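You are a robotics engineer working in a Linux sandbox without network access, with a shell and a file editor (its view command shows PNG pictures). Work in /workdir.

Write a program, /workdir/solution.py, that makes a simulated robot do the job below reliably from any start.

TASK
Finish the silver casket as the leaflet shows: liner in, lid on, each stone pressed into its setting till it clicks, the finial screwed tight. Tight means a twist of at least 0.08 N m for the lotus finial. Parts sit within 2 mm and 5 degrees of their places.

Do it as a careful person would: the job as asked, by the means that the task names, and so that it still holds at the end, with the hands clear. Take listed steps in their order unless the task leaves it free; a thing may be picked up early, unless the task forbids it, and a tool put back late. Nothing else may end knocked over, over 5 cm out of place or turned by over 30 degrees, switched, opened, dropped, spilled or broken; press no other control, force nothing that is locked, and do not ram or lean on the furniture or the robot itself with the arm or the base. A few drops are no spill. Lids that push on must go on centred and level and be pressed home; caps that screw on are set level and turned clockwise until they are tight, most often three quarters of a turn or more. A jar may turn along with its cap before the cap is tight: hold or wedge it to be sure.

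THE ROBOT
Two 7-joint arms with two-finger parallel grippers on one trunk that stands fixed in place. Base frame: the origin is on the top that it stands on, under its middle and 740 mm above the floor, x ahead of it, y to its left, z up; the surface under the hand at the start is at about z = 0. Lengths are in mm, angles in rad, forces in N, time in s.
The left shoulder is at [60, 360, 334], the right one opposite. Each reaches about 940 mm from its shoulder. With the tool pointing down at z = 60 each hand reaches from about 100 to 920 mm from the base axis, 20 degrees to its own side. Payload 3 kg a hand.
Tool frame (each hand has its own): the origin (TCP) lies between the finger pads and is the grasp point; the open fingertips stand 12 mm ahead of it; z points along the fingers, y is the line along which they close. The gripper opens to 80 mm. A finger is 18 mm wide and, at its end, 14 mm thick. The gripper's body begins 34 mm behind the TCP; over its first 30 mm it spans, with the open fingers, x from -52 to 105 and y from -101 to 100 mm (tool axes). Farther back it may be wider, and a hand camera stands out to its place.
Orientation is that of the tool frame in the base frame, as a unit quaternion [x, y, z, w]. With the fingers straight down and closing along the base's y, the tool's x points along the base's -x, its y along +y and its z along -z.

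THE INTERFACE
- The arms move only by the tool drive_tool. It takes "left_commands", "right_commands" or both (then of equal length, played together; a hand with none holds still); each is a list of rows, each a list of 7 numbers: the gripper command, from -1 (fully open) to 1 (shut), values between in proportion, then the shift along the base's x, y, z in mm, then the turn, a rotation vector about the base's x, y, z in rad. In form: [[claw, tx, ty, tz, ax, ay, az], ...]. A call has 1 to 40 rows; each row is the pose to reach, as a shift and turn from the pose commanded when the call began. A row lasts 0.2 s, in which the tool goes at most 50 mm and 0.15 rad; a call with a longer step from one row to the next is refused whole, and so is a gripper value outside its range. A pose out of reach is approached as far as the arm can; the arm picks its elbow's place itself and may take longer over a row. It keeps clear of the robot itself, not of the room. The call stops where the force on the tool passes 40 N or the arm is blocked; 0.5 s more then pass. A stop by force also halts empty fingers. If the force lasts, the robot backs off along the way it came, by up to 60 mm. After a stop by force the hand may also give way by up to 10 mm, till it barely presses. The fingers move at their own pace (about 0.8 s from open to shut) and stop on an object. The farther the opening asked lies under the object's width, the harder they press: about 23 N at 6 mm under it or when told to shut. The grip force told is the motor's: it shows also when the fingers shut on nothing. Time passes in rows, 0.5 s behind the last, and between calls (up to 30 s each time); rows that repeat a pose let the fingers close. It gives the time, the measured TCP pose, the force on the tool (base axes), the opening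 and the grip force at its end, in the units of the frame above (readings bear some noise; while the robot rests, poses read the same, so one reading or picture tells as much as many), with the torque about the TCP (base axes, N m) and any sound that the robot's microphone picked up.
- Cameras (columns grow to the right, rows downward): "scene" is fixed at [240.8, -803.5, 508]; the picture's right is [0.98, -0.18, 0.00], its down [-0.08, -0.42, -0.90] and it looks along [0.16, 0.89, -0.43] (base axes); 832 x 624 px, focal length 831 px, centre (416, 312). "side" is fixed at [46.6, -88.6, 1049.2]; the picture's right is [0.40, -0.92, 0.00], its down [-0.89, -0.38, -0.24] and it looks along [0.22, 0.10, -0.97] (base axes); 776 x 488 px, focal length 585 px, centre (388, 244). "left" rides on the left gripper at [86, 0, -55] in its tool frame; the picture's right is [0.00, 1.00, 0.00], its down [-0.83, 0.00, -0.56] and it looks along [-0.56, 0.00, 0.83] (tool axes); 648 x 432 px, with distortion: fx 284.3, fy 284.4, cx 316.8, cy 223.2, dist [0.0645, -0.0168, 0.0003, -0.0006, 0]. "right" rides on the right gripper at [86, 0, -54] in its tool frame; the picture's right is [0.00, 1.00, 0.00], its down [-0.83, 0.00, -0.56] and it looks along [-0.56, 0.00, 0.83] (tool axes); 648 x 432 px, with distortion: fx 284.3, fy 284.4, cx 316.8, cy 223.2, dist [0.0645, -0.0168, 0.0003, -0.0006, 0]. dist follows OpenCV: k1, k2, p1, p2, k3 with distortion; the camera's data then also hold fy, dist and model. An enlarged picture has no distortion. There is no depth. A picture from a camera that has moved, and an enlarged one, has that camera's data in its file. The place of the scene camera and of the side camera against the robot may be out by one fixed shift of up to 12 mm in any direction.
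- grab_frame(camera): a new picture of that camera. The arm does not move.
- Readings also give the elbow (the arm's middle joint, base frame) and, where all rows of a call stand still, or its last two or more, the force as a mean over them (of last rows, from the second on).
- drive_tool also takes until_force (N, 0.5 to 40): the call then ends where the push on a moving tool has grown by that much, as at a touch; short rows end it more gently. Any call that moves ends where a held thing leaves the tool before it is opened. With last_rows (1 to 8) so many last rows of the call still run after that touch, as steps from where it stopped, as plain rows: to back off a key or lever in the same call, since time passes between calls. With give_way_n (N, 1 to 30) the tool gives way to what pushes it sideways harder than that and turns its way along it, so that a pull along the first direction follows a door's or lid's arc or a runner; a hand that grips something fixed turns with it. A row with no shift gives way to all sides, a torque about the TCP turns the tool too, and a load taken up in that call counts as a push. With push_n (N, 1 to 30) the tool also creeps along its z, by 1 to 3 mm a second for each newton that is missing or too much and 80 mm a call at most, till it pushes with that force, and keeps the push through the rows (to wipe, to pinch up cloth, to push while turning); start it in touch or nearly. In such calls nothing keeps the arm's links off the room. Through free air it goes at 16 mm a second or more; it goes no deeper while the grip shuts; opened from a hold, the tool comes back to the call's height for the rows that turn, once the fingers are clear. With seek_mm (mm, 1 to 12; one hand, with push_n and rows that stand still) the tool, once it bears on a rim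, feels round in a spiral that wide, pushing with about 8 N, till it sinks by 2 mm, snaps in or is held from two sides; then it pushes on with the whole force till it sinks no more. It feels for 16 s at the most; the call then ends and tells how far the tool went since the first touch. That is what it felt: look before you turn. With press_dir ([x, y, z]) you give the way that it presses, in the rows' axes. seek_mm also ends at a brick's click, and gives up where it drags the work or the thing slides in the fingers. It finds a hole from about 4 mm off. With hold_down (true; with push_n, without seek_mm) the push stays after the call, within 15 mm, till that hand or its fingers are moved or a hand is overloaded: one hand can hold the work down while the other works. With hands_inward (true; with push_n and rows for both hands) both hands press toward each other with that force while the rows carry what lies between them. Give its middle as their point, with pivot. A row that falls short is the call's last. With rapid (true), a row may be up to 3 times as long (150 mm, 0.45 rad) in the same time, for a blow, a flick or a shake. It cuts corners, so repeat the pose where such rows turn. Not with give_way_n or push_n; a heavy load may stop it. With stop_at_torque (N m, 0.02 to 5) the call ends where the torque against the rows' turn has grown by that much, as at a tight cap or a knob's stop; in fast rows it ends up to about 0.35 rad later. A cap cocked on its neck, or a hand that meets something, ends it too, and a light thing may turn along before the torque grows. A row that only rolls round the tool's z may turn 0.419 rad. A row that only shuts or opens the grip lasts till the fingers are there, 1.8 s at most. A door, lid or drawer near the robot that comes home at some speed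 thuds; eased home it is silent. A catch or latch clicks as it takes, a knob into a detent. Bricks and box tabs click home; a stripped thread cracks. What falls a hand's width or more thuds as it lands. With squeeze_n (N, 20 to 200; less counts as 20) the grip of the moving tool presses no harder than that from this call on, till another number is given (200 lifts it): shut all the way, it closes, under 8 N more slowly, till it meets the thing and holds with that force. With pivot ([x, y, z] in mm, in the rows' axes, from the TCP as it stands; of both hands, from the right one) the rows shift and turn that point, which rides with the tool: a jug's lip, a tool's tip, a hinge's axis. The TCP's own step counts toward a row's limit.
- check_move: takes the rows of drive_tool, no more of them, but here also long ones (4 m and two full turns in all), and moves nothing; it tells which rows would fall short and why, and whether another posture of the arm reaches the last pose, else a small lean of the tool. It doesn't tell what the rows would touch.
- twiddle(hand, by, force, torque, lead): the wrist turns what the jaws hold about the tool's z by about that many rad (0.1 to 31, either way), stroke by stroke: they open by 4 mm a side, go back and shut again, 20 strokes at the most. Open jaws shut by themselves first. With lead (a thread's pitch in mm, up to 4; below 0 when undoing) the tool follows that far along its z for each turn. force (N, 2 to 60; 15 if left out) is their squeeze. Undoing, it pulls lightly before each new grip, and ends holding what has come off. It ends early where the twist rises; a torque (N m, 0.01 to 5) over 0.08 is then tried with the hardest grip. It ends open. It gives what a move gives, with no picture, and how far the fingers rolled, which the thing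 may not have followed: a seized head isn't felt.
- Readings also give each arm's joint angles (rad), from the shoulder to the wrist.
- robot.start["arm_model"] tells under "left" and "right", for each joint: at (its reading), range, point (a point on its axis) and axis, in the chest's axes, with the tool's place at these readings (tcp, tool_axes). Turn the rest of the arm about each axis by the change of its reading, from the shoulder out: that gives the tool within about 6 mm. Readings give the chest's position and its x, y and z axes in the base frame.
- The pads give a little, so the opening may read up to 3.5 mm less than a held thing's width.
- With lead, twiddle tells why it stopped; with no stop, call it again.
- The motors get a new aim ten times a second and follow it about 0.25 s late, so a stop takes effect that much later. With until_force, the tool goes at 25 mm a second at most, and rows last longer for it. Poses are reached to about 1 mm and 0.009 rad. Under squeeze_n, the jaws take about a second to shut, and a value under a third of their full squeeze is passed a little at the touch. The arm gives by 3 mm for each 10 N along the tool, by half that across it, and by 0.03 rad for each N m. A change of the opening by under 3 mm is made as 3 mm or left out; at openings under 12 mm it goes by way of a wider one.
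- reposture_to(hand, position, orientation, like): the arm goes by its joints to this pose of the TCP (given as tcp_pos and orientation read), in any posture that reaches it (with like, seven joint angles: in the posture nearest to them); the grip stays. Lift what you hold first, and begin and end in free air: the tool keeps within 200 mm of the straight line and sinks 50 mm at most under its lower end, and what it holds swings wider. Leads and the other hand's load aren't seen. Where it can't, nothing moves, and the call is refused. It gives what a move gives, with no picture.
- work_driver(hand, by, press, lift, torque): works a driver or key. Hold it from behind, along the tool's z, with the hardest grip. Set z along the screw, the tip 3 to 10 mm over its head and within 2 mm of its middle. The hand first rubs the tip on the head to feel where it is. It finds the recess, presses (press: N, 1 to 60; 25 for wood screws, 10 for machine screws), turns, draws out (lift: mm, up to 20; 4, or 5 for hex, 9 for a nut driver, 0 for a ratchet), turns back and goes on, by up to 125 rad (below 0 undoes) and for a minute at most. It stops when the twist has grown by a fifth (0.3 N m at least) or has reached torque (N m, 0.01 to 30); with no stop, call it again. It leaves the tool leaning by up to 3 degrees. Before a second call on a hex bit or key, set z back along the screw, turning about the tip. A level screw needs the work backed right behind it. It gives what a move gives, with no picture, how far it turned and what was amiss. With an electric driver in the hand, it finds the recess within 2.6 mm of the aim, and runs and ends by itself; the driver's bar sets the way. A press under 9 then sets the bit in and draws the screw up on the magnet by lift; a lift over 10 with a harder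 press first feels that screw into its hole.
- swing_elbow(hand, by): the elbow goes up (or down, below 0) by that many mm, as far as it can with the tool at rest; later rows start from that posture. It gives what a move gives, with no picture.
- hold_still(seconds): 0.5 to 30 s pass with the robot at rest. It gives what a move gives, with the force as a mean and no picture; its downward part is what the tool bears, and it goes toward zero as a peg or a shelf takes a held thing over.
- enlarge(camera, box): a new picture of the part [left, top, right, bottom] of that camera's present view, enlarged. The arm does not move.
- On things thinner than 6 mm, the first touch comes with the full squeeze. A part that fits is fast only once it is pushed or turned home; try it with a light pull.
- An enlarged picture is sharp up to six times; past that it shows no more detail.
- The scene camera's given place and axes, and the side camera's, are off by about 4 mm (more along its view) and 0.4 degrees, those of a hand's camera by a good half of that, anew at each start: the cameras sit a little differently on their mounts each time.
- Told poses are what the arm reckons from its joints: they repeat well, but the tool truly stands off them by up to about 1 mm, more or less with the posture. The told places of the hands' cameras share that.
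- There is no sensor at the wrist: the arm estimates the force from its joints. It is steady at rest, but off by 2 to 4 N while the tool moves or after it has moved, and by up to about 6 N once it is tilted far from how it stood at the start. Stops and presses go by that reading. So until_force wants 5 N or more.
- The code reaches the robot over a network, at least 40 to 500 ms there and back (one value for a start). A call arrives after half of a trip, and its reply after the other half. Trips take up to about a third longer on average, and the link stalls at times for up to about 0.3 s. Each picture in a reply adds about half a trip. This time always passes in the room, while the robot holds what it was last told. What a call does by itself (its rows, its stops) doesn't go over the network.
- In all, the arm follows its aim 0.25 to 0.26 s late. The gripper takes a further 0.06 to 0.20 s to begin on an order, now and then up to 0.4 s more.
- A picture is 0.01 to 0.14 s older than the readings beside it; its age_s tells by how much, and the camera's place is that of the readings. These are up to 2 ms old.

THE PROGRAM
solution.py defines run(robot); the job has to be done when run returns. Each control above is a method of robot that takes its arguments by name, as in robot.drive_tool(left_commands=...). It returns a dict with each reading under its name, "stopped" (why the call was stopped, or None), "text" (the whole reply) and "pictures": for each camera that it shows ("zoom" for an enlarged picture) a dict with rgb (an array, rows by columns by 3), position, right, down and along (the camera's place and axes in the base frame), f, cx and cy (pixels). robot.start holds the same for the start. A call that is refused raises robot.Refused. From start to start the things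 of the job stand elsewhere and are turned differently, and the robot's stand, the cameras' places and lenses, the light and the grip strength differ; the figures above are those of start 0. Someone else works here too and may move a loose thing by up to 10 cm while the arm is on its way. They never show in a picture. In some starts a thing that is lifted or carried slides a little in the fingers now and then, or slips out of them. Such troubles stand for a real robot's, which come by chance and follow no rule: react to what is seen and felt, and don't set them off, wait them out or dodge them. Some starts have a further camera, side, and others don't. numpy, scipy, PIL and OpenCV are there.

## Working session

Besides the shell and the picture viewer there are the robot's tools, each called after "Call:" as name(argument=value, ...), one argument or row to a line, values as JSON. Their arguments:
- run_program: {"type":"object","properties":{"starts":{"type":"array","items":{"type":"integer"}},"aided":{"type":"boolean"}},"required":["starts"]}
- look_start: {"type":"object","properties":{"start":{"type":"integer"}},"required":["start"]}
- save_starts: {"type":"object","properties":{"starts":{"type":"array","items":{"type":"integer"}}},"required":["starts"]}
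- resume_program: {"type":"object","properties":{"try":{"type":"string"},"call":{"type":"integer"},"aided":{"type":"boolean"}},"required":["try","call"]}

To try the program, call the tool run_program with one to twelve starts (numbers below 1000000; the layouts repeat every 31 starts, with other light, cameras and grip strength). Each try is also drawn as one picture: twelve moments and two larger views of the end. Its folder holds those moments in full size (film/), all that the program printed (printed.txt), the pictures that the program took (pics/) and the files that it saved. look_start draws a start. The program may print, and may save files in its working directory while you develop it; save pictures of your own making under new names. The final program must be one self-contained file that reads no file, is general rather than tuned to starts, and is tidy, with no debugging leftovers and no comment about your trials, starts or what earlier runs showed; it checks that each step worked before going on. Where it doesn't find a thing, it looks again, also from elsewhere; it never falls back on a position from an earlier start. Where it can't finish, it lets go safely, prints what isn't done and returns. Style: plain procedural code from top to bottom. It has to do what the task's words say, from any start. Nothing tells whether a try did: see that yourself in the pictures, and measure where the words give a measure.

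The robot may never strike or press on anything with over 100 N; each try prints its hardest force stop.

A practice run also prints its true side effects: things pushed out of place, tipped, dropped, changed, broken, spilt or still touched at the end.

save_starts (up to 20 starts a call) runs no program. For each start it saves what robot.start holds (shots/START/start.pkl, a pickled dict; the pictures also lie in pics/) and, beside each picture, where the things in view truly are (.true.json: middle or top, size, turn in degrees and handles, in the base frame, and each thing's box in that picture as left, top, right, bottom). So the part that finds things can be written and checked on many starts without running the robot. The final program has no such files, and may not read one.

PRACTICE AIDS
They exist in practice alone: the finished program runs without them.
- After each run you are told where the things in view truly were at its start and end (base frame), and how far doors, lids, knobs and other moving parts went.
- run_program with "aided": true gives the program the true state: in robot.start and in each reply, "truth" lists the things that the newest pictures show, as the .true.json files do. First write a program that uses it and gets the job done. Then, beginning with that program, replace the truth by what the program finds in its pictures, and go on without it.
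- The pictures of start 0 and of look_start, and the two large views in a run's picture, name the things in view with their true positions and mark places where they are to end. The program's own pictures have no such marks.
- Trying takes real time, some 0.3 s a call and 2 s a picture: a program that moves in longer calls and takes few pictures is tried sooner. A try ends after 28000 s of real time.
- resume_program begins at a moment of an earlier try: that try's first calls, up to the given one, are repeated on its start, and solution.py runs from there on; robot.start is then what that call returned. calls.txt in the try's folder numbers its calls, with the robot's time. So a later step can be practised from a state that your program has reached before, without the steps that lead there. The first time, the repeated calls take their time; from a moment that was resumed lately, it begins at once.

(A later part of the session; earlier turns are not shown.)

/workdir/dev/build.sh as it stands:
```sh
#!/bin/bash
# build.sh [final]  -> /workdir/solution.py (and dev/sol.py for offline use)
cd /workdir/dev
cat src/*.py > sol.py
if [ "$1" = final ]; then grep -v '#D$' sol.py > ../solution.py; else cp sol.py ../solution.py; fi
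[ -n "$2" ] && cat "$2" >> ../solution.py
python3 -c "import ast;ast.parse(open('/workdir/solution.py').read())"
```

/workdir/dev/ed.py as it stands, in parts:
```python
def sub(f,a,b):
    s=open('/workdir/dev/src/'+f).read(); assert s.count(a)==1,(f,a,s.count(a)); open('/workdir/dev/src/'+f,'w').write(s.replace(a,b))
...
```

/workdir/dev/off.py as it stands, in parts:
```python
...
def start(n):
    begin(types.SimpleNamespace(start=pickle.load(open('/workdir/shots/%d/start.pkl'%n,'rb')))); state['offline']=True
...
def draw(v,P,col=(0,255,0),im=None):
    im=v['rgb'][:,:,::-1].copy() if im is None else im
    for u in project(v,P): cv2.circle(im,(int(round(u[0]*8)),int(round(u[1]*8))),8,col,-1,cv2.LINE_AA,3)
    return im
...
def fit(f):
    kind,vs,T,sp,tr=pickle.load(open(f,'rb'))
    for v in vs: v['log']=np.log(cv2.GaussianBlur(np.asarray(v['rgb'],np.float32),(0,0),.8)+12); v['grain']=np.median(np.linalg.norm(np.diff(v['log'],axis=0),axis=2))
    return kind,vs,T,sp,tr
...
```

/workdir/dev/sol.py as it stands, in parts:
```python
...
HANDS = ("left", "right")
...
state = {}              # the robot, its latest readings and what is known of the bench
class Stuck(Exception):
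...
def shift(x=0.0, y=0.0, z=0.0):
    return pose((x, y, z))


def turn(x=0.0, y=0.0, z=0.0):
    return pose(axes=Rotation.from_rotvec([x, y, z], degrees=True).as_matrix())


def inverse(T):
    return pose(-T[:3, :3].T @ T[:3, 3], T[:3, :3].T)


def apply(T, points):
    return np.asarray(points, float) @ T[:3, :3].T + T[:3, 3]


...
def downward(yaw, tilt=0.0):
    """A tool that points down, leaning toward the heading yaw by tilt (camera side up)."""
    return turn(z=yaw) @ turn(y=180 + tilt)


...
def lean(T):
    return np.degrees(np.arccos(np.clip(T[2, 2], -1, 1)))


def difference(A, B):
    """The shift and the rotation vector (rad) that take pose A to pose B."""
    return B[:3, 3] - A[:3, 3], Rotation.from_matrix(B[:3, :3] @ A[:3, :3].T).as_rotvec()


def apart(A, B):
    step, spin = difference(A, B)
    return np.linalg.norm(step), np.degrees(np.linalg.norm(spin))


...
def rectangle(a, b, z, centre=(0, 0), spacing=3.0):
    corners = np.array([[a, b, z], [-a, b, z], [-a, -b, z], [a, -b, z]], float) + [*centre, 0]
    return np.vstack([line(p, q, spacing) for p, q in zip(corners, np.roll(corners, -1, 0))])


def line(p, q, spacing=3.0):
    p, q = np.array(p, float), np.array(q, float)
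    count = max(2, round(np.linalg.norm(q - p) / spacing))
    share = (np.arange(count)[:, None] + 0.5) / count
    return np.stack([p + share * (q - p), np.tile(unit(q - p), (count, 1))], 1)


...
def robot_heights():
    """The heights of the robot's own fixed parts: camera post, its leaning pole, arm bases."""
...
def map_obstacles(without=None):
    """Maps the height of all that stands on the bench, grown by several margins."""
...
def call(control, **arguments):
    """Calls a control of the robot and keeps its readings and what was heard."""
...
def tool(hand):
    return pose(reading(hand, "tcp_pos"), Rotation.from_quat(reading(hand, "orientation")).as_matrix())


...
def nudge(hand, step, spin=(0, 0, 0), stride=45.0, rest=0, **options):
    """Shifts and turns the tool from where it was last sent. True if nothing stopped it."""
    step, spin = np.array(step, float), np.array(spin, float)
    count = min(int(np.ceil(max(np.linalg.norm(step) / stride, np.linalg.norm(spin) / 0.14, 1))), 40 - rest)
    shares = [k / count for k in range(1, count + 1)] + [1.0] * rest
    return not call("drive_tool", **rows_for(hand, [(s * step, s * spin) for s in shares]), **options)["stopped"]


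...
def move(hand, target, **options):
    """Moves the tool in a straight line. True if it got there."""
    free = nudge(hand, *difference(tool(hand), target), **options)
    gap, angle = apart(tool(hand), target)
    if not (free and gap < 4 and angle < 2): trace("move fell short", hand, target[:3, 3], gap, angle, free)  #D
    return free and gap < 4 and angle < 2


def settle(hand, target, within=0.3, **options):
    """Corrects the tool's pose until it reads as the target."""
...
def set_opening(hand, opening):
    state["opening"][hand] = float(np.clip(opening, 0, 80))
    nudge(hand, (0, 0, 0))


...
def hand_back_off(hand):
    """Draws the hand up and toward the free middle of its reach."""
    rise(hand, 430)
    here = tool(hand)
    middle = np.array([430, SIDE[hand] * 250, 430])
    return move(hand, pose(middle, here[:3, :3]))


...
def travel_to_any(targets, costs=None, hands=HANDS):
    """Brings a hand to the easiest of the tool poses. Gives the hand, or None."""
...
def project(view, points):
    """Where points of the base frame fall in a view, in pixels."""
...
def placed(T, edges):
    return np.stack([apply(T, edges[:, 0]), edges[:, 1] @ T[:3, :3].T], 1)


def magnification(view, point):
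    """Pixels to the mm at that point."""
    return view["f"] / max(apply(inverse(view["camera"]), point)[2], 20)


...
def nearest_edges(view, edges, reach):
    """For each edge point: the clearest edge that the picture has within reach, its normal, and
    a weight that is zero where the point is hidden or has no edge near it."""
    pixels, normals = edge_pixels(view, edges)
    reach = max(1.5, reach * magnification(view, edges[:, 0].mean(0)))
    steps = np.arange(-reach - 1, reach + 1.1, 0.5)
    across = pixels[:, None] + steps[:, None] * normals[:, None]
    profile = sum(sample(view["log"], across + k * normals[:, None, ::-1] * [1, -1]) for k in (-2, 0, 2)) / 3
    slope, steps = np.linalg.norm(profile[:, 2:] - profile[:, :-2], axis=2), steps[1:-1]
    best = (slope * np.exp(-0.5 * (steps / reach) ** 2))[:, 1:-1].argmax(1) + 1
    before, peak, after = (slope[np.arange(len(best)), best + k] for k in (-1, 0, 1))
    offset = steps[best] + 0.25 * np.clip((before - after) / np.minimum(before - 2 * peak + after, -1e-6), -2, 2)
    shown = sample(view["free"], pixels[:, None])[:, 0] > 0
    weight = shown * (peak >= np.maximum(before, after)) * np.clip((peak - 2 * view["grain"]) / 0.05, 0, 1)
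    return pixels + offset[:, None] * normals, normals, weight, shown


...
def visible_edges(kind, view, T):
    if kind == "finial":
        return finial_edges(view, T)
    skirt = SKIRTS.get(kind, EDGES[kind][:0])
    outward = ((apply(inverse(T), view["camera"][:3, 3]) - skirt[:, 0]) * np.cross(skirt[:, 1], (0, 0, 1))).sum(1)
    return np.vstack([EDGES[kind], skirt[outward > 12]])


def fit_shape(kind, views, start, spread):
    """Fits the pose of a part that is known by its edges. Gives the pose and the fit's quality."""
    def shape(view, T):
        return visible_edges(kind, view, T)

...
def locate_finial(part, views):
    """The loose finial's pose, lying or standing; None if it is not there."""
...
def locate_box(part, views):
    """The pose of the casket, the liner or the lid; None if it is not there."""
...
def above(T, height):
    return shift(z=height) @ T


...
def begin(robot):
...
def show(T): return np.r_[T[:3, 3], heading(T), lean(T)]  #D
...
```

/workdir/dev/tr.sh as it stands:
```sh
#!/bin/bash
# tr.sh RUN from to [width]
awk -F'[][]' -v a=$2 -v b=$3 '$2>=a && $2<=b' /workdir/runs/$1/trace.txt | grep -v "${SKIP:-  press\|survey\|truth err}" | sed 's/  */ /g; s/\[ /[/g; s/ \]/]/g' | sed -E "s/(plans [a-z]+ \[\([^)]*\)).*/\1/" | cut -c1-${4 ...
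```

View /workdir/v/held.png

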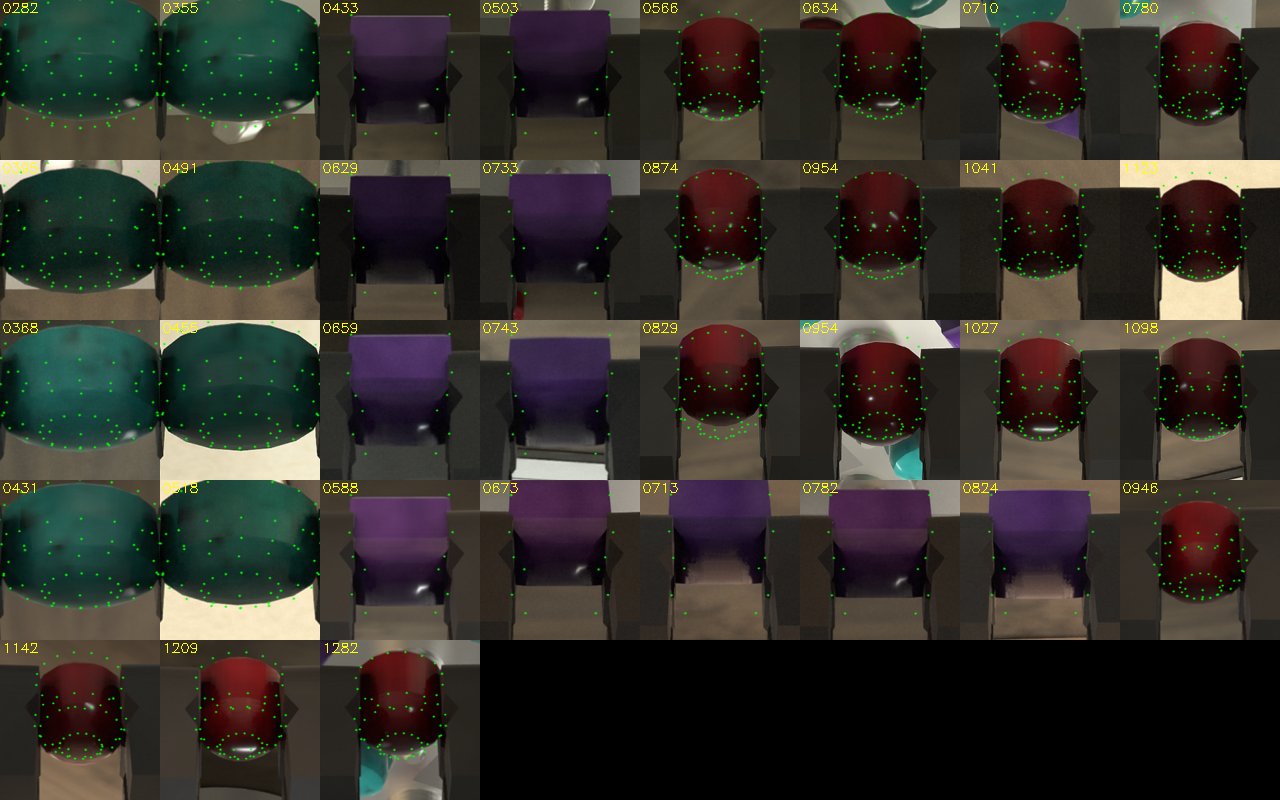

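```bash
cd /workdir/dev && cat > e1.py <<'E'

def run(robot):
    begin(robot)
    hand="right"
    for H in HANDS: hand_back_off(H)
    state["ground"]=robot_heights(); map_obstacles()
    T=shift(290,30,150)@downward(120)
    travel_to_any([T],hands=[hand])
    def series(tag,target,n=4):
        out=[difference(target,tool(hand))[0]]
        for k in range(n):
            call("hold_still",seconds=.5); out.append(difference(target,tool(hand))[0])
        print(tag,*out)
    for k in range(3):
        T=shift(290+10*k,30,150)@downward(120-20*k)
        move(hand,T,stride=25,rest=2); series("move",T)
        T=above(T,-30); move(hand,T,stride=8); series("down30",T,2)
        T=above(T,-4); settle(hand,T,within=.25); series("settle",T)
        T=above(T,-5); nudge(hand,(0,0,-5),stride=.8,rest=2); series("down5",T)
        set_opening(hand,0); series("shut",T,2)
        set_opening(hand,22); series("open",T,2)
        for j in range(5):
            T=above(T,-1.5); step,spin=difference(T,tool(hand)); nudge(hand,(-.5*step[0],-.5*step[1],-1.5),stride=.8,rest=2); series("  step",T,1)
E
./build.sh dev e1.py
cat > /tmp/c.py <<'E'
import sys; sys.path.insert(0,'/workdir/dev')
from off import *
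start(7)
for t in ('0588','0673','0713','0782','0824'):
    kind,vs,T,sp,tr=fit(glob.glob('/workdir/runs/026_start7/fit_%s_*held*'%t)[0]); v=vs[0]
    L=v['log']; med=np.median(L.reshape(-1,3),0)
    pts=project(v,apply(T,[[0,0,0]]))[0]
    H=inverse(v['tool'])@T
    P=project(v,apply(v['tool'],[[6.5,0,14],[6.5,0,12],[6.5,0,10],[5,0,7],[0,0,4.7]])).astype(int)
    print(t,'median RGB-G',med-med[1],*[ (L[y,x]-L[y,x,1])[[0,2]] for x,y in P])
E
python3 /tmp/c.py
```

```text
0588 median RGB-G [ 0.13  0.   -0.13] [0.16 0.05] [0.46 0.52] [0.48 0.54] [0.4  0.41] [0.22 0.3 ]
0673 median RGB-G [-0.02  0.   -0.12] [0.57 0.56] [0.54 0.54] [0.44 0.38] [0.46 0.51] [ 0.13 -0.18]
0713 median RGB-G [ 0.16  0.   -0.19] [0.47 0.68] [0.46 0.69] [0.37 0.57] [0.3 0.3] [ 0.15 -0.19]
0782 median RGB-G [-0.02  0.   -0.12] [0.54 0.54] [0.54 0.52] [0.53 0.53] [0.45 0.46] [0.14 0.08]
0824 median RGB-G [ 0.16  0.   -0.19] [0.46 0.68] [0.47 0.67] [0.44 0.65] [0.37 0.58] [ 0.19 -0.11]
```

Call:
run_program(
  starts=[2],
  aided=true,
)

```text
start 2: the program ran to its end; ended at 144 s after 120 calls; force stops 0; side effects: none; picture: runs/027_start2/film.png
truly, at the start (base frame, mm): velvet liner middle [376.0, 171.0, 14.0], turned 105.0 degrees; casket lid middle [376.0, 370.0, 16.0], turned -76.0 degrees; oval turquoise middle [86.0, 75.0, 6.0], turned -163.0 degrees; oval turquoise middle [384.0, 31.0, 6.0], turned 135.0 degrees; square amethyst middle [338.0, -108.0, 13.0], turned -100.0 degrees; square amethyst middle [472.0, -191.0, 5.0], turned -96.0 degrees; round garnet middle [86.0, -189.0, 5.0], turned 106.0 degrees; round garnet middle [412.0, -27.0, 5.0], turned -154.0 degrees; round garnet middle [232.0, -145.0, 13.0], turned 75.0 degrees; round garnet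 middle [141.0, 77.0, 5.0], turned -82.0 degrees; lotus finial middle [265.0, 183.0, 11.0], turned -116.0 degrees; leaflet middle [575.0, 110.0, 133.0], turned -84.0 degrees; leaflet middle [564.0, -510.0, 133.0], turned -90.0 degrees; silver casket middle [263.0, 60.0, 32.0], turned -90.0 degrees; teal-stone link middle [353.0, -342.0, 25.0], turned -90.0 degrees
truly, at the end (base frame, mm): velvet liner middle [376.0, 171.0, 14.0], turned 105.0 degrees; casket lid middle [376.0, 370.0, 16.0], turned -76.0 degrees; oval turquoise middle [86.0, 75.0, 6.0], turned -163.0 degrees; oval turquoise middle [384.0, 31.0, 6.0], turned 135.0 degrees; square amethyst middle [338.0, -108.0, 13.0], turned -100.0 degrees; square amethyst middle [472.0, -191.0, 5.0], turned -96.0 degrees; round garnet middle [86.0, -189.0, 5.0], turned 106.0 degrees; round garnet middle [412.0, -27.0, 5.0], turned -154.0 degrees; round garnet middle [232.0, -145.0, 13.0], turned 75.0 degrees; round garnet middle [141.0, 77.0, 5.0], turned -82.0 degrees; lotus finial middle [265.0, 183.0, 11.0], turned -116.0 degrees; silver casket middle [263.0, 60.0, 32.0], turned -90.0 degrees; sorting board middle [288.0, -134.0, 4.0], turned -90.0 degrees; leaflet middle [575.0, 110.0, 133.0], turned -84.0 degrees; teal-stone link middle [293.0, -342.0, 25.0], turned -90.0 degrees; teal-stone link middle [353.0, -342.0, 25.0], turned -90.0 degrees
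move [ 0.4 -0.5  0.2] [ 0.4 -0.5  0.2] [ 0.4 -0.5  0.2] [ 0.4 -0.5  0.2] [ 0.4 -0.5  0.2]
down30 [ 0.5 -0.3 -0.2] [ 0.5 -0.3  0. ] [ 0.5 -0.3  0. ]
settle [-0.1 -0.1  0.2] [-0.2 -0.1  0.2] [-0.1 -0.1  0.2] [-0.2 -0.1  0.2] [-0.2 -0.1  0.2]
down5 [-0.3 -0.3  0.2] [-0.3 -0.3  0.2] [-0.3 -0.3  0.2] [-0.3 -0.3  0.2] [-0.3 -0.3  0.2]
shut [-0.3 -0.3 -0.2] [-0.3 -0.3 -0.2] [-0.3 -0.3 -0.2]
open [-0.3 -0.3 -0.3] [-0.3 -0.3 -0.3] [-0.3 -0.3 -0.3]
  step [ 0.6  0.6 -0.2] [ 0.6  0.7 -0.2]
  step [ 0.  -0.1  0.3] [ 0.  -0.1  0.3]
  step [-0.3  0.2 -0.4] [-0.3  0.2 -0.3]
  step [-0.1  0.2  0.1] [-0.1  0.2  0.1]
  step [-0.3  0.2 -0.6] [-0.3  0.2 -0.6]
move [ 0.5 -0.3  0.3] [ 0.5 -0.3  0.2] [ 0.5 -0.3  0.2] [ 0.5 -0.2  0.2] [ 0.5 -0.3  0.2]
down30 [ 0.  -0.3  0.6] [-0.2 -0.4  0.2] [-0.2 -0.4  0.2]
settle [ 0.2 -0.2 -0.3] [ 0.2 -0.2 -0.3] [ 0.2 -0.2 -0.3] [ 0.2 -0.2 -0.3] [ 0.3 -0.1 -0.2]
down5 [-0.3 -0.3  0.5] [-0.3 -0.3  0.5] [-0.3 -0.3  0.5] [-0.3 -0.3  0.5] [-0.3 -0.3  0.5]
shut [-0.4 -0.3  0.4] [-0.4 -0.3  0.5] [-0.4 -0.3  0.5]
open [-0.4 -0.3  0.4] [-0.4 -0.2  0.4] [-0.4 -0.2  0.4]
  step [-0.2  0.1  0.4] [-0.2  0.1  0.5]
  step [ 0.2 -0.7  0.4] [ 0.2 -0.7  0.5]
  step [ 0.  -0.1  0.4] [ 0.  -0.1  0.4]
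  step [ 0.1 -0.2  0.2] [ 0.1 -0.2  0.3]
  step [ 0.  -0.2  0.5] [ 0.  -0.2  0.5]
move [-0.3  0.2 -0.2] [-0.4  0.2 -0.3] [-0.4  0.3 -0.3] [-0.4  0.3 -0.3] [-0.4  0.3 -0.3]
down30 [-0.3 -0.1 -0.5] [-0.3  0.1 -0.1] [-0.4  0.  -0.1]
settle [-0.4 -0.6 -0.2] [-0.4 -0.6 -0.3] [-0.4 -0.6 -0.3] [-0.4 -0.6 -0.2] [-0.4 -0.6 -0.3]
down5 [ 0.1 -0.5 -0.2] [ 0.1 -0.5 -0.2] [ 0.1 -0.5 -0.2] [ 0.1 -0.5 -0.2] [ 0.1 -0.5 -0.2]
shut [ 0.1 -0.5 -0.3] [ 0.1 -0.5 -0.3] [ 0.1 -0.5 -0.3]
open [ 0.1 -0.5 -0.3] [ 0.1 -0.5 -0.3] [ 0.1 -0.5 -0.3]
  step [-0.1 -0.3  0.4] [-0.1 -0.3  0.4]
  step [ 0.1 -0.4  0.2] [ 0.  -0.4  0.2]
  step [ 0.  -0.2 -0.7] [ 0.  -0.2 -0.6]
  step [-0.4  0.5 -0.1] [-0.4  0.5 -0.1]
  step [ 0.  -0.2  0.5] [ 0.  -0.2  0.5]
```

```bash
cd /workdir && dev/tr.sh 026_start7 0 262 140 | grep -v "swivel\|calib" | head -40; echo; dev/tr.sh 026_start4 0 262 140 | grep -v "swivel\|calib" | head -40; grep -h "cannot\|refused\|failed\|fell short\|no clear\|!!" runs/026_*/trace.txt | grep -v snap | cut -c1-170
```

```text
[57] plan liner [78. 176. 14.] ('r', 9.2, False, 216, 40, 40, 26)
[77] cannot reach right [78.62 176.45 22.64] row 2, 3 (row 2: the arm would meet the robot's body; short by 64.0 mm and 0.0 rad; another pos
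[77] travel failed right [78.62 176.45 22.64] [1.73 0.32 -0.13 2.33 -1.46 0.53 -0.83] [170.55 99.32 150.]
[77] plan liner [78. 176. 14.] ('r', 8.7, False, 231, 20, 20, 26)
[86] shape liner [80.14 176.55 -0.06 125.71 0.15] [0.42, 0.42, 0.42]
[86] shape liner [80.11 176.54 -0.07 125.73 0.26] [0.39, 0.44, 0.43]
[108] no clear swing right [170. -760. 430.] 360
[133] plan liner [78. 176. 14.] ('r', 9.4, False, 231, 20, 20, 26)
[158] shape liner [80.13 176.31 0.23 125.73 0.58] [0.43, 0.41, 0.47]
[158] plan liner [80.22 176.42 14.23] ('r', 8.7, False, 231, 20, 20, 26)
[170] gripped liner width 5.9 off [-0.13 -0.14 -0.48]
[186] put down [99.9 134.06 0.23 -85.38 0.61] tilt 20
[186] plan liner [99.75 134.03 14.23] ('r', 1.9, True, 185, 0, 0, 26)
[199] shape liner [102.81 134.71 -0.17 -70.05 0.41] [0.13, 0.54, 0.08]
[199] plan liner [102.89 134.78 13.83] ('r', 2.9, True, 200, 0, 0, 26)
[213] shape liner [102.98 135.06 -0.09 -70.07 0.15] [0.59, 0.58, 0.59]
[213] plan liner [102.95 135.08 13.91] ('r', 2.0, True, 200, 0, 0, 26)
[226] gripped liner width 5.9 off [-0.03 -0.19 0.19]
[230] swing refused right [261.91 110. 200.] [1.16 0.08 0. 2.34 0.01 0.72 -1.99] it found no way there; nothing moved
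[242] shape casket [264.62 110.48 0.4 89.81 0.66] [0.77]
[242] shape liner [262.29 110.26 104.58 -89.71 0.] [0.54, 0.57]
[242] in hand liner moved (tool axes) [-1.51 0.03 -0.06] [-0.13 -0.11 0.36] 0.57 True
[259] box down liner [0.01 -0. -0.72] [-0.2 -0.3 0.8]
[262] plan lid [266. 348. 16.] ('r', 5.5, False, 360, 40, 40, 36)

[70] plan liner [162. 212. 14.] ('r', 7.8, False, 294, 30, 30, 26)
[99] shape liner [159.95 211.21 -0.33 25.43 0.13] [0.61, 0.61, 0.57]
[99] plan liner [159.96 211.24 13.67] ('r', 7.2, False, 295, 30, 30, 26)
[122] gripped liner width 6.0 off [0.18 0.31 -0.06]
[126] swing refused right [397.04 197.93 150.] [1.4 0.51 -0.33 1.97 -0.63 0.54 -1.5] it found no way there; nothing moved
[126] cannot reach right [397.04 197.93 150.] row 28, 29, 30, 31, 32, 33, 34, 35, 36, 37, 38 (row 28: joint 7 at its end (1 is at the should
[143] put down [395.88 197.71 0.58 -89.63 0.61] tilt 30
[143] plan liner [396.01 197.63 14.58] ('r', 0.1, True, 0, 0, 0, 26)
[158] shape liner [395.29 197.64 -0.25 -89.41 0.46] [0.61, 0.62, 0.62]
[158] plan liner [395.19 197.58 13.75] ('r', 0.1, True, 1, 0, 0, 26)
[179] gripped liner width 6.0 off [-0.94 -0.05 -0.15]
[195] shape casket [261.77 61.45 0.41 89.85 0.38] [0.78]
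[195] shape liner [263.02 60.75 105.73 90.66 0.] [0.58]
[195] in hand liner moved (tool axes) [-0.05 0.1 0.19] [-0.05 -0.43 0.38] 0.58 True
[208] box down liner [0.34 -0.43 30.55] [1.4 -0.9 -0.6]
[216] shape casket [260.96 61.59 0.44 89.84 0.69] [0.74]
[216] shape liner [260.69 62.18 107.09 90.37 0.] [0.58]
[216] in hand liner moved (tool axes) [-0.24 0.09 0.02] [-0.16 -0.08 0.52] 0.58 True
[225] box down liner [0.63 -0.26 31.39] [0.8 -2.4 1.5]
[232] shape casket [260.85 62.02 0.21 89.95 0.55] [0.77]
[232] shape liner [260.95 62. 107.11 90.28 1.33] [0.54, 0.58]
[232] in hand liner moved (tool axes) [-0.25 0.12 -0.12] [-0.32 0.06 0.67] 0.58 True
[253] box down liner [0.44 -0.54 -0.75] [1. -1.9 2.7]
[256] plan lid [362. 348. 16.] ('r', 0.2, True, 240, 0, 0, 36)
[154] cannot reach right [341.   429.92  94.6 ]  row 1 (row 1: the arm is stretched; short by 48.0 mm and 0.0 rad; no clear posture reaches the last pose from here; it do
[154] cannot reach right [351.  412.6  94.6]  row 1 (row 1: the arm is stretched; short by 30.0 mm and 0.0 rad; no clear posture reaches the last pose from here; it do
[213] swing refused right [ 85.89  74.57 200.  ] [ 1.51 -0.12  0.    2.59  0.    0.67 -1.92] it found no way there; nothing moved
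[213] cannot reach right [ 85.89  74.57 200.  ]  row 35, 36, 37, 38 (row 35: the arm would meet the robot's body; short by 0.0 mm and 1.588 rad; another posture of the ar
[213] cannot reach right [85.89 74.57 14.63]  row 1, 2, 3 (row 1: the arm would meet the robot's body; short by 23.0 mm and 1.344 rad; another posture of the arm reach
[213] travel failed right [85.89 74.57 14.63] [ 1.51  0.28  0.    2.59 -0.    0.27 -1.92] [ 85.89  74.57 150.  ]
[213] swing refused right [ 85.89  74.57 200.  ] [ 1.63 -0.12 -0.12  2.59 -0.02  0.67 -1.91] it found no way there; nothing moved
[213] cannot reach right [ 85.89  74.57 200.  ]  row 35, 36, 37, 38 (row 35: the arm would meet the robot's body; short by 0.0 mm and 1.588 rad; another posture of the ar
[213] cannot reach right [85.89 74.57 14.63]  row 1, 2, 3 (row 1: the arm would meet the robot's body; short by 23.0 mm and 1.344 rad; another posture of the arm reach
[213] travel failed right [85.89 74.57 14.63] [ 1.72  0.29 -0.17  2.59  0.18  0.27 -2.06] [ 85.89  74.57 150.  ]
[213] swing refused right [ 85.89  74.57 200.  ] [ 1.33 -0.12  0.19  2.59  0.04  0.67 -1.95] it found no way there; nothing moved
[213] cannot reach right [ 85.89  74.57 200.  ]  row 35, 36, 37, 38 (row 35: the arm would meet the robot's body; short by 0.0 mm and 1.588 rad; another posture of the ar
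[213] cannot reach right [85.89 74.57 14.63]  row 1, 2, 3 (row 1: the arm would meet the robot's body; short by 23.0 mm and 1.344 rad; another posture of the arm reach
[213] travel failed right [85.89 74.57 14.63] [ 1.21  0.29  0.25  2.59 -0.27  0.28 -1.73] [ 85.89  74.57 150.  ]
[817] no clear swing right [264.45 185.24 150.  ] 360
[847] swing refused right [267.01 245.83 150.  ] [0.96 1.03 0.16 1.02 0.47 1.84 0.69] it found no way there; nothing moved
[847] cannot reach right [267.01 245.83 150.  ]  row 31, 32, 33, 34, 35, 36, 37, 38 (row 31: joint 2, 7 at its end (1 is at the shoulder); short by 1.0 mm and 1.85 rad; a
[126] swing refused right [397.04 197.93 150.  ] [ 1.4   0.51 -0.33  1.97 -0.63  0.54 -1.5 ] it found no way there; nothing moved
[126] cannot reach right [397.04 197.93 150.  ]  row 28, 29, 30, 31, 32, 33, 34, 35, 36, 37, 38 (row 28: joint 7 at its end (1 is at the shoulder); short by 2.0 mm and 2.
[84] cannot reach right [122.8  214.45 111.9 ]  row 1 (row 1: the arm would meet the other arm; short by 4.0 mm and 0.0 rad; no clear posture reaches the last pose from 
[104] !! drive_tool None stopped in row 1 (right hand): the held thing left the tool; the commanded pose is now the measured 
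[110] cannot reach right [122.27 214.27 111.6 ]  row 1 (row 1: the arm would meet the other arm; short by 4.0 mm and 0.0 rad; no clear posture reaches the last pose from 
[174] cannot reach right [235.11 324.35  95.9 ]  row 1 (row 1: the arm would meet the other arm; short by 23.0 mm and 0.0 rad; no clear posture reaches the last pose from
[524] swing refused left [350.99  99.71 360.  ] [ 2.65  1.13 -2.07  2.42  0.59  1.41  1.21] it found no way there; nothing moved
[524] cannot reach left [350.99  99.71 360.  ] row 22, 23, 24, 25, 26, 27, 28, 29, 30, 31, 32, 33, 34, 35, 36 (row 22: joint 2, 7 at its end (1 is at the shoulder); shor
[529] swing refused left [350.99  99.71 150.  ] [ 2.55  0.75 -1.55  2.65  0.66  0.76  1.44] it found no way there; nothing moved
[532] !! drive_tool thud stopped in row 9 (left hand): the held thing left the tool; the commanded pose is now the measured o
[532] travel failed left [350.99  99.71  15.73] [ 2.02  0.64 -0.96  2.62  0.62  0.4   1.55] [350.99  99.71 150.  ]
[578] no clear swing right [ 170. -760.  430.] 360
[786] no clear swing left [ 327.96 -265.43  150.  ] 360
[1153] no clear swing left [170. 760. 430.] 360
[77] cannot reach right [ 78.62 176.45  22.64]  row 2, 3 (row 2: the arm would meet the robot's body; short by 64.0 mm and 0.0 rad; another posture of the arm reaches th
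[77] travel failed right [ 78.62 176.45  22.64] [ 1.73  0.32 -0.13  2.33 -1.46  0.53 -0.83] [170.55  99.32 150.  ]
[108] no clear swing right [ 170. -760.  430.] 360
[230] swing refused right [261.91 110.   200.  ] [ 1.16  0.08  0.    2.34  0.01  0.72 -1.99] it found no way there; nothing moved
[273] cannot reach right [337.2 348.4  98.3]  row 1 (row 1: the arm is stretched; short by 32.0 mm and 0.0 rad; no clear posture reaches the last pose from here; it do
[273] cannot reach right [317.2 348.4  98.3]  row 1 (row 1: the arm is stretched; short by 11.0 mm and 0.0 rad; no clear posture reaches the last pose from here; it do
[361] swing refused right [327.96 266.58 150.  ] [ 1.15  0.7   0.04  1.49 -0.1   1.12 -0.33] it found no way there; nothing moved
[747] !! drive_tool None stopped in row 3 (left hand): the held thing left the tool; the commanded pose is now the measured o
[747] move fell short left [369.  -45.5 150. ] 35.81 0.47 False
[1051] !! reposture_to thud stopped (right hand): the held thing left the tool; the commanded pose is now the measured one
```

```bash
cd /workdir && for r in runs/026_*; do grep -B1 "snap" $r/trace.txt | grep "  press" | sed -E 's/.*\[ *[-0-9.]+ +[-0-9.]+ +([-0-9.]+) *\] \[ *[-0-9.]+ +[-0-9.]+ +([-0-9.]+) *\]/\2@\1/' | tr '\n' ' '; echo; done; cd dev; python3 - <<'E'
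from off import *
start(7); ims=[]
for f in sorted(glob.glob('/workdir/runs/026_start7/fit_00[89]*liner*'))[:1]:
    kind,vs,T,sp,tr=fit(f); T2,q=fit_shape(kind,vs,T,sp); print(show(T2),q)
    for v in vs:
        im=v['rgb'][:,:,::-1].copy(); im=np.clip(im*2.0,0,255).astype(np.uint8)
        E=placed(T2,visible_edges(kind,v,T2)); px,n,w,sh=nearest_edges(v,E,.4); g=((project(v,E[:,0])-px)*n).sum(1)/magnification(v,T2[:3,3])
        good=(abs(g)<.3)&(w>.1)
        im=draw(v,E[good,0],(0,255,0),im); im=draw(v,E[~good&sh,0],(0,0,255),im); ims.append(cv2.resize(im,(600,int(600*im.shape[0]/im.shape[1]))))
h=max(i.shape[0] for i in ims); cv2.imwrite('/workdir/v/ov.png',np.hstack([np.pad(i,((0,h-i.shape[0]),(0,0),(0,0))) for i in ims]))
E
```

```text
11.4@0.91 27.@0.82 12.5@0.78 12.4@0.58 11.9@0.9 12.8@1.19 10.2@0.86 9.@0.69 
11.4@0.89 13.9@0.81 15.2@0.62 12.2@1.01 18.1@0.76 11.3@0.7 12.@0.92 13.3@0.75 
12.7@0.72 13.3@0.94 13.2@0.72 13.6@0.56 9.4@1.13 13.4@0.38 12.2@0.97 9.6@1. 
17.5@0.92 10.5@0.99 14.1@1.02 9.9@0.97 16.4@0.62 14.4@1.16 13.6@1.11 
[ 80.13 176.54  -0.05 125.7    0.16] 0.42668863261943984
```

View /workdir/v/ov.png

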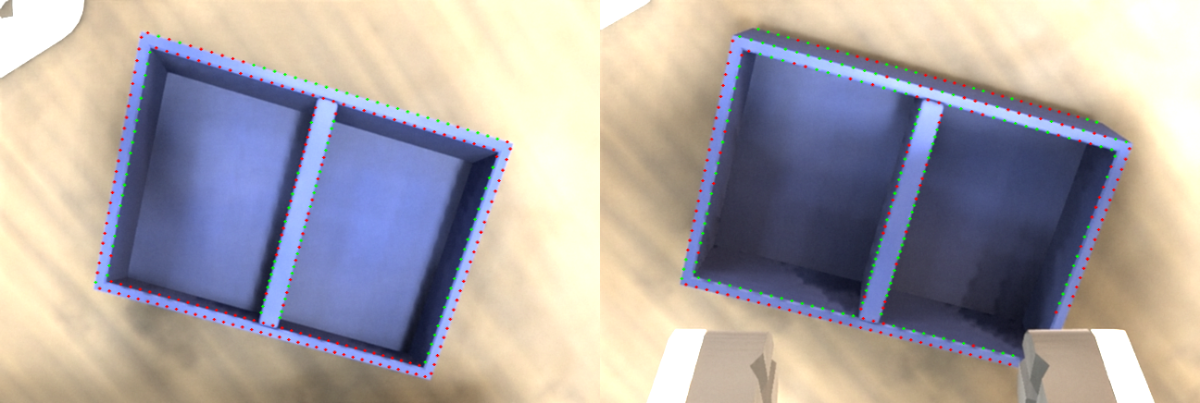

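```bash
cd /workdir/dev; cat > t_res.py <<'E'
from off import *
import sys
start(7); kind0=sys.argv[1]
G={'liner':[rectangle(54,36,27),rectangle(51,33,27),np.vstack([line((3,-31,27.5),(3,31,27.5),2),line((-3,31,27.5),(-3,-31,27.5),2)])],
   'lid':[rectangle(59,41,8.95),np.vstack([rectangle(12.5,7,10,(x,y),1.8) for x in (23.5,-23.5) for y in (29,-29)])]}[kind0]
for f in sorted(glob.glob('/workdir/runs/026*/fit_*shape_%s*'%kind0))[::int(sys.argv[2])]:
    kind,vs,T,sp,tr=fit(f); T2,q=fit_shape(kind,vs,T,sp)
    if q<.3: continue
    out=[]
    for g in G:
        R=[]
        for v in vs:
            E=placed(T2,g); px,n,w,sh=nearest_edges(v,E,.7); o=np.cross(E[:,1],T2[:3,2])
            d=((project(v,E[:,0]+.1*o)-project(v,E[:,0]))*n).sum(1)/.1
            r=((px-project(v,E[:,0]))*n).sum(1)/d; R+=list(r[w>.3])
        out.append('%.2f±%.2f'%(np.median(R),np.std(R)))
    print(f[18:37],len(vs),'%.2f'%q,*out)
E
python3 t_res.py liner 1; python3 t_res.py lid 5
```

```text
start2/fit_0080_001 2 0.62 0.06±0.17 -0.05±0.23 0.03±0.05
start2/fit_0109_003 1 0.57 -0.02±0.28 -0.05±0.30 0.04±0.04
start4/fit_0099_001 2 0.59 0.19±0.17 -0.03±0.18 0.06±0.03
start4/fit_0157_002 2 0.62 0.07±0.19 -0.00±0.23 -0.04±0.12
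start4/fit_0194_004 1 0.59 -0.07±0.35 -0.02±0.30 -0.00±0.07
start4/fit_0216_006 1 0.54 -0.19±0.31 -0.00±0.24 0.02±0.07
start4/fit_0232_008 1 0.63 -0.07±0.16 0.14±0.42 0.05±0.05
start5/fit_0087_001 2 0.52 0.01±0.18 0.00±0.21 0.08±0.07
start5/fit_0113_002 2 0.44 0.02±0.15 -0.03±0.25 -0.04±0.26
start5/fit_0142_004 1 0.45 0.11±0.28 0.00±0.32 0.06±0.12
start7/fit_0086_001 2 0.40 0.05±0.15 -0.02±0.16 0.04±0.10
start7/fit_0157_002 2 0.42 0.08±0.15 -0.07±0.20 0.07±0.15
start7/fit_0212_004 2 0.57 0.07±0.22 0.00±0.12 -0.00±0.15
start7/fit_0241_006 1 0.56 0.00±0.35 -0.07±0.37 0.03±0.06
start2/fit_0144_004 2 0.63 -0.01±0.18 -0.03±0.13
start2/fit_0355_016 2 0.76 0.03±0.10 -0.05±0.21
start2/fit_0710_031 2 0.66 0.03±0.17 -0.07±0.17
start4/fit_0332_012 2 0.78 0.03±0.09 -0.05±0.06
start4/fit_0874_032 2 0.76 0.04±0.16 -0.04±0.04
start5/fit_0178_005 2 0.51 0.08±0.18 -0.07±0.16
start5/fit_0659_024 2 0.56 0.05±0.14 -0.05±0.09
start5/fit_1098_041 2 0.87 0.01±0.13 -0.02±0.05
start7/fit_0359_011 2 0.70 0.03±0.09 -0.06±0.13
start7/fit_0713_029 2 0.66 0.07±0.15 -0.05±0.10
start7/fit_1209_051 2 0.66 0.13±0.17 -0.03±0.10
```

```bash
cd /workdir/dev; cat t_box.py t_fin2.py ed.py; python3 - <<'E'
from ed import *
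sub('45_fit','''    best = (slope * np.exp(-0.5 * (steps / reach) ** 2))[:, 1:-1].argmax(1) + 1
''','''    crests = (slope[:, 1:-1] >= np.maximum(slope[:, :-2], slope[:, 2:])) * slope[:, 1:-1]
    best = (crests * np.exp(-0.5 * (steps[1:-1] / reach) ** 2)).argmax(1) + 1
''')
E
./build.sh dev; python3 t_res.py liner 1; python3 t_res.py lid 5
```

```text
from off import *
import sol,sys; sol.dump=lambda *a: None; sol.trace=lambda *a: None
for run in sys.argv[1:]:
    start(int(run.split('start')[1]))
    for f in sorted(glob.glob('../runs/%s/fit_*shape*'%run)):
        kind,vs,T,sp,tr=fit(f)
        if kind=='finial': continue
        t=[t for t in tr or [] if kind in t['name'].split()[-1]]
        t0=time.time(); qs=[]; o=sol.fit_shape
        def w(*a):
            r=o(*a); qs.append((round(r[1],2),round(r[0][2,3],1))); return r
        sol.fit_shape=w; R=locate_box(dict(kind=kind,pose=T),vs) if T[2,3]<60 else w(kind,vs,T,sp)[0]; sol.fit_shape=o
        print(os.path.basename(f)[4:-4],len(vs),'g%.3f'%vs[0]['grain'],None if R is None else show(R),t[0]['centre'][:2] if t else None,qs,'%.1fs'%(time.time()-t0))
from off import *
import sys
start(3); ims=[]
for f in sorted(sum([glob.glob('/workdir/runs/%s/fit_*finial.pkl'%r) for r in sys.argv[1:]],[])):
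    kind,vs,T,sp,tr=fit(f); t=[t for t in tr if 'finial' in t['name']][0]
    if len(vs)<2 and T[2,3]>60: continue
    state['truth']=tr; t0=time.time(); p=dict(kind='finial',pose=shift(5,-4)@T); locate(p,vs); print(f[-38:],'%.1fs'%(time.time()-t0),'yaw',np.degrees(np.arctan2(p['pose'][1,2],p['pose'][0,2])).round(),t['yaw'])
    for v in vs: ims.append(cv2.resize(draw(v,apply(p['pose'],finial_edges(v,p['pose'])[:,0])),(400,300)))
ims+=[0*ims[0]]*(-len(ims)%4)
cv2.imwrite('../v/a.png',np.vstack([np.hstack(ims[k:k+4]) for k in range(0,len(ims),4)][:4]))
def sub(f,a,b):
    s=open('/workdir/dev/src/'+f).read(); assert s.count(a)==1,(f,a,s.count(a)); open('/workdir/dev/src/'+f,'w').write(s.replace(a,b))
def redef(f,name,new):
    """replace top-level def name by new text"""
    import re
    s=open('/workdir/dev/src/'+f).read()
    m=re.search(r'^def %s\(.*?(?=^\S|\Z)'%name,s[:],re.S|re.M) if False else None
    i=s.index('\ndef %s('%name)+1 if ('\ndef %s('%name) in s else None
    assert i is not None,(f,name)
    m=re.search(r'\n\n\n(?=\S)|\n*\Z',s[i:]); j=i+m.start()
    new=new.strip('\n')
    out=s[:i]+new+s[j:] if new else s[:i]+s[j:].lstrip('\n')
    open('/workdir/dev/src/'+f,'w').write(out)
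start2/fit_0080_001 2 0.62 0.06±0.17 -0.05±0.23 0.03±0.05
start2/fit_0109_003 1 0.57 -0.02±0.28 -0.05±0.30 0.04±0.04
start4/fit_0099_001 2 0.59 0.19±0.17 -0.03±0.18 0.06±0.03
start4/fit_0157_002 2 0.62 0.07±0.19 -0.00±0.23 -0.04±0.12
start4/fit_0194_004 1 0.59 -0.07±0.35 -0.02±0.30 -0.00±0.07
start4/fit_0216_006 1 0.54 -0.19±0.31 -0.00±0.24 0.02±0.07
start4/fit_0232_008 1 0.63 -0.07±0.16 0.14±0.42 0.05±0.05
start5/fit_0087_001 2 0.52 0.01±0.18 0.00±0.21 0.08±0.07
start5/fit_0113_002 2 0.44 0.02±0.15 -0.03±0.25 -0.04±0.26
start5/fit_0142_004 1 0.45 0.11±0.28 0.00±0.32 0.06±0.12
start7/fit_0086_001 2 0.40 0.05±0.15 -0.02±0.16 0.04±0.10
start7/fit_0157_002 2 0.42 0.08±0.15 -0.07±0.20 0.07±0.15
start7/fit_0212_004 2 0.57 0.07±0.22 0.00±0.12 -0.00±0.15
start7/fit_0241_006 1 0.56 0.00±0.35 -0.07±0.37 0.03±0.06
start2/fit_0144_004 2 0.63 -0.01±0.18 -0.03±0.13
start2/fit_0355_016 2 0.76 0.03±0.10 -0.05±0.21
start2/fit_0710_031 2 0.66 0.03±0.17 -0.07±0.17
start4/fit_0332_012 2 0.78 0.03±0.09 -0.05±0.06
start4/fit_0874_032 2 0.76 0.04±0.16 -0.04±0.04
start5/fit_0178_005 2 0.51 0.08±0.18 -0.07±0.16
start5/fit_0659_024 2 0.56 0.05±0.14 -0.05±0.09
start5/fit_1098_041 2 0.87 0.01±0.13 -0.02±0.05
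start7/fit_0359_011 2 0.70 0.03±0.09 -0.06±0.13
start7/fit_0713_029 2 0.66 0.07±0.15 -0.05±0.10
start7/fit_1209_051 2 0.66 0.13±0.17 -0.03±0.10Traceback (most recent call last):
  File "<stdin>", line 2, in <module>
  File "/workdir/dev/ed.py", line 2, in sub
    s=open('/workdir/dev/src/'+f).read(); assert s.count(a)==1,(f,a,s.count(a)); open('/workdir/dev/src/'+f,'w').write(s.replace(a,b))
      ~~~~^^^^^^^^^^^^^^^^^^^^^^^
FileNotFoundError: [Errno 2] No such file or directory: '/workdir/dev/src/45_fit'
```

```bash
cd /workdir/dev; python3 - <<'E'
from ed import *
sub('45_fit.py','''    best = (slope * np.exp(-0.5 * (steps / reach) ** 2))[:, 1:-1].argmax(1) + 1
''','''    crests = (slope[:, 1:-1] >= np.maximum(slope[:, :-2], slope[:, 2:])) * slope[:, 1:-1]
    best = (crests * np.exp(-0.5 * (steps[1:-1] / reach) ** 2)).argmax(1) + 1
''')
E
./build.sh dev; python3 t_res.py liner 1 | cut -c1-40 | paste - -; python3 t_res.py lid 5| cut -c1-50 | paste - -
```

```text
start2/fit_0080_001 2 0.87 0.07±0.22 -0.	start2/fit_0109_003 1 0.73 -0.04±0.26 -0
start4/fit_0099_001 2 0.83 0.21±0.16 -0.	start4/fit_0157_002 2 0.82 0.07±0.19 -0.
start4/fit_0194_004 1 0.81 -0.08±0.20 -0	start4/fit_0216_006 1 0.84 -0.15±0.20 0.
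start4/fit_0232_008 1 0.85 -0.15±0.18 0.	start5/fit_0087_001 2 0.69 0.14±0.25 -0.
start5/fit_0113_002 2 0.63 0.06±0.26 -0.	start5/fit_0142_004 1 0.65 0.09±0.34 -0.
start7/fit_0086_001 2 0.80 0.19±0.21 -0.	start7/fit_0157_002 2 0.73 0.14±0.17 -0.
start7/fit_0212_004 2 0.80 0.29±0.22 -0.	start7/fit_0241_006 1 0.85 -0.00±0.35 -0
start2/fit_0144_004 2 0.98 -0.03±0.19 -0.04±0.14	start2/fit_0355_016 2 0.94 0.03±0.09 -0.05±0.25
start2/fit_0710_031 2 0.86 0.04±0.15 -0.07±0.23	start4/fit_0332_012 2 0.93 0.03±0.11 -0.06±0.06
start4/fit_0874_032 2 0.89 0.04±0.20 -0.04±0.04	start5/fit_0178_005 2 0.77 0.21±0.20 -0.11±0.17
start5/fit_0659_024 2 0.76 0.05±0.20 -0.06±0.10	start5/fit_1098_041 2 0.95 0.01±0.14 -0.02±0.05
start7/fit_0359_011 2 0.94 0.05±0.10 -0.08±0.12	start7/fit_0713_029 2 0.89 0.10±0.20 -0.05±0.11
start7/fit_1209_051 2 0.94 0.13±0.20 -0.04±0.10	
```

```bash
cd /workdir/dev; cat > t_false.py <<'E'
from off import *
import sol,sys; sol.dump=lambda *a: None; sol.trace=lambda *a: None
start(7); rng=np.random.default_rng(1); o=sol.fit_shape; qs=[]
def w(*a):
    r=o(*a); qs.append(round(float(r[1]),2)); return r
sol.fit_shape=w
def L(f,pat): return sorted(glob.glob('../runs/%s/fit_*%s*'%(f,pat)))
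if sys.argv[1]=='box':
  for kind0,step in (('casket',1),('liner',2),('lid',8)):
    out=[];tru=[]
    for f in L('026*','shape_'+kind0)[::step]:
        kind,vs,T,sp,tr=fit(f)
        if len(vs)<2: continue
        T0,q=o(kind,vs,T,sp)
        if q<.5: continue
        tru.append(round(float(q),2))
        for d in (shift(25,10)@T0@turn(z=20),T0@shift(47,0),T0@shift(0,14)):
            qs.clear(); R=locate_box(dict(kind=kind,pose=d),vs); out.append('ok' if R is not None and apart(R,T0)[0]<2 else max(qs))
    print(kind0,'true',tru,'false',out)
else:
    out=[]
    for f in L('02[456]*','loc_finial'):
        kind,vs,T,sp,tr=fit(f); qs.clear(); R=locate_finial(dict(kind=kind,pose=T),vs); t=[t for t in tr if 'finial' in t['name']][0]
        print(f[8:30],qs,R is not None and (apply(R,(0,0,17))-t['centre'],lean(R),np.degrees(np.arctan2(R[1,2],R[0,2]))-t['yaw']))
    for f in L('026*','stone_')[::7]:
        kind,vs,T,sp,tr=fit(f); qs.clear(); R=locate_finial(dict(kind='finial',pose=shift(*T[:2,3],T[2,3]+10.3)@turn(y=90)@shift(z=-17)),vs); out.append((kind[0],max(qs)))
    print('false',out)
E
(time python3 t_false.py box) > /tmp/b.txt 2>&1 & (time python3 t_false.py fin) 2>&1 | cut -c1-300; wait; cat /tmp/b.txt
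```

```text
026_start2/fit_0832_03 [0.61, 0.98] (array([-1.63, -0.88, -0.71]), 91.01186162346801, 180.43319674024218)
026_start2/fit_0874_03 [0.93] (array([-1.8 , -0.82,  0.07]), 0.2096419174346323, -197.54625941975124)
026_start4/fit_1182_04 [0.99] (array([ 0.5 , -0.85,  0.4 ]), 90.70683815058455, -89.53335451235074)
026_start4/fit_1194_04 [0.78] (array([ 0.5 , -0.65,  0.19]), 91.92189013492178, -89.94508600214712)
026_start4/fit_1238_04 [0.54, 0.52, 0.91] (array([ 1.74, -0.04, -0.01]), 90.80117825912994, -89.54059353606378)
026_start4/fit_1248_04 [0.83] (array([1.84, 0.2 , 0.57]), 90.49315872519071, -89.72033550061114)
026_start4/fit_1295_04 [0.88] (array([1.36, 0.35, 0.62]), 0.15369596803080143, -188.44584572974819)
026_start4/fit_1305_04 [0.79] (array([1.32, 0.31, 0.59]), 0.7853306292281987, -165.38748018338862)
026_start5/fit_1145_04 [0.6, 0.6, 0.82] (array([ 0.79,  0.75, -1.35]), 90.69821377129985, -178.59617622222467)
026_start5/fit_1174_04 [0.55, 0.74] (array([-0.73,  0.6 , -1.81]), 92.14387449238107, -180.19202365687448)
026_start5/fit_1219_04 [0.9] (array([-0.36, -1.53, -0.58]), 1.4292763759193596, -194.80024626954412)
false [('t', 0.44), ('g', 0.44), ('t', 0.45), ('g', 0.44), ('t', 0.36), ('a', 0.43), ('g', 0.43), ('a', 0.48), ('g', 0.46), ('g', 0.43)]

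real	0m51.940s
user	0m51.129s
sys	0m0.083s
casket true [0.97, 0.91, 0.96, 0.96, 0.97, 1.0, 0.89, 0.92, 0.99, 1.0] false ['ok', 0.58, 'ok', 'ok', 0.44, 'ok', 0.56, 0.57, 'ok', 0.62, 0.57, 'ok', 'ok', 0.57, 'ok', 0.51, 'ok', 'ok', 0.31, 0.54, 'ok', 'ok', 'ok', 'ok', 'ok', 0.62, 'ok', 0.43, 0.6, 'ok']
liner true [0.87, 0.84, 0.63, 0.81] false ['ok', 0.56, 'ok', 'ok', 0.58, 'ok', 'ok', 0.43, 'ok', 0.55, 0.58, 'ok']
lid true [0.98, 0.86, 0.91, 0.82, 0.81, 0.94, 0.75] false ['ok', 0.62, 'ok', 0.26, 0.41, 'ok', 0.31, 0.81, 'ok', 0.26, 0.44, 'ok', 'ok', 0.48, 'ok', 0.33, 0.6, 'ok', 0.32, 0.51, 'ok']

real	1m26.258s
user	1m23.773s
sys	0m6.236s
```

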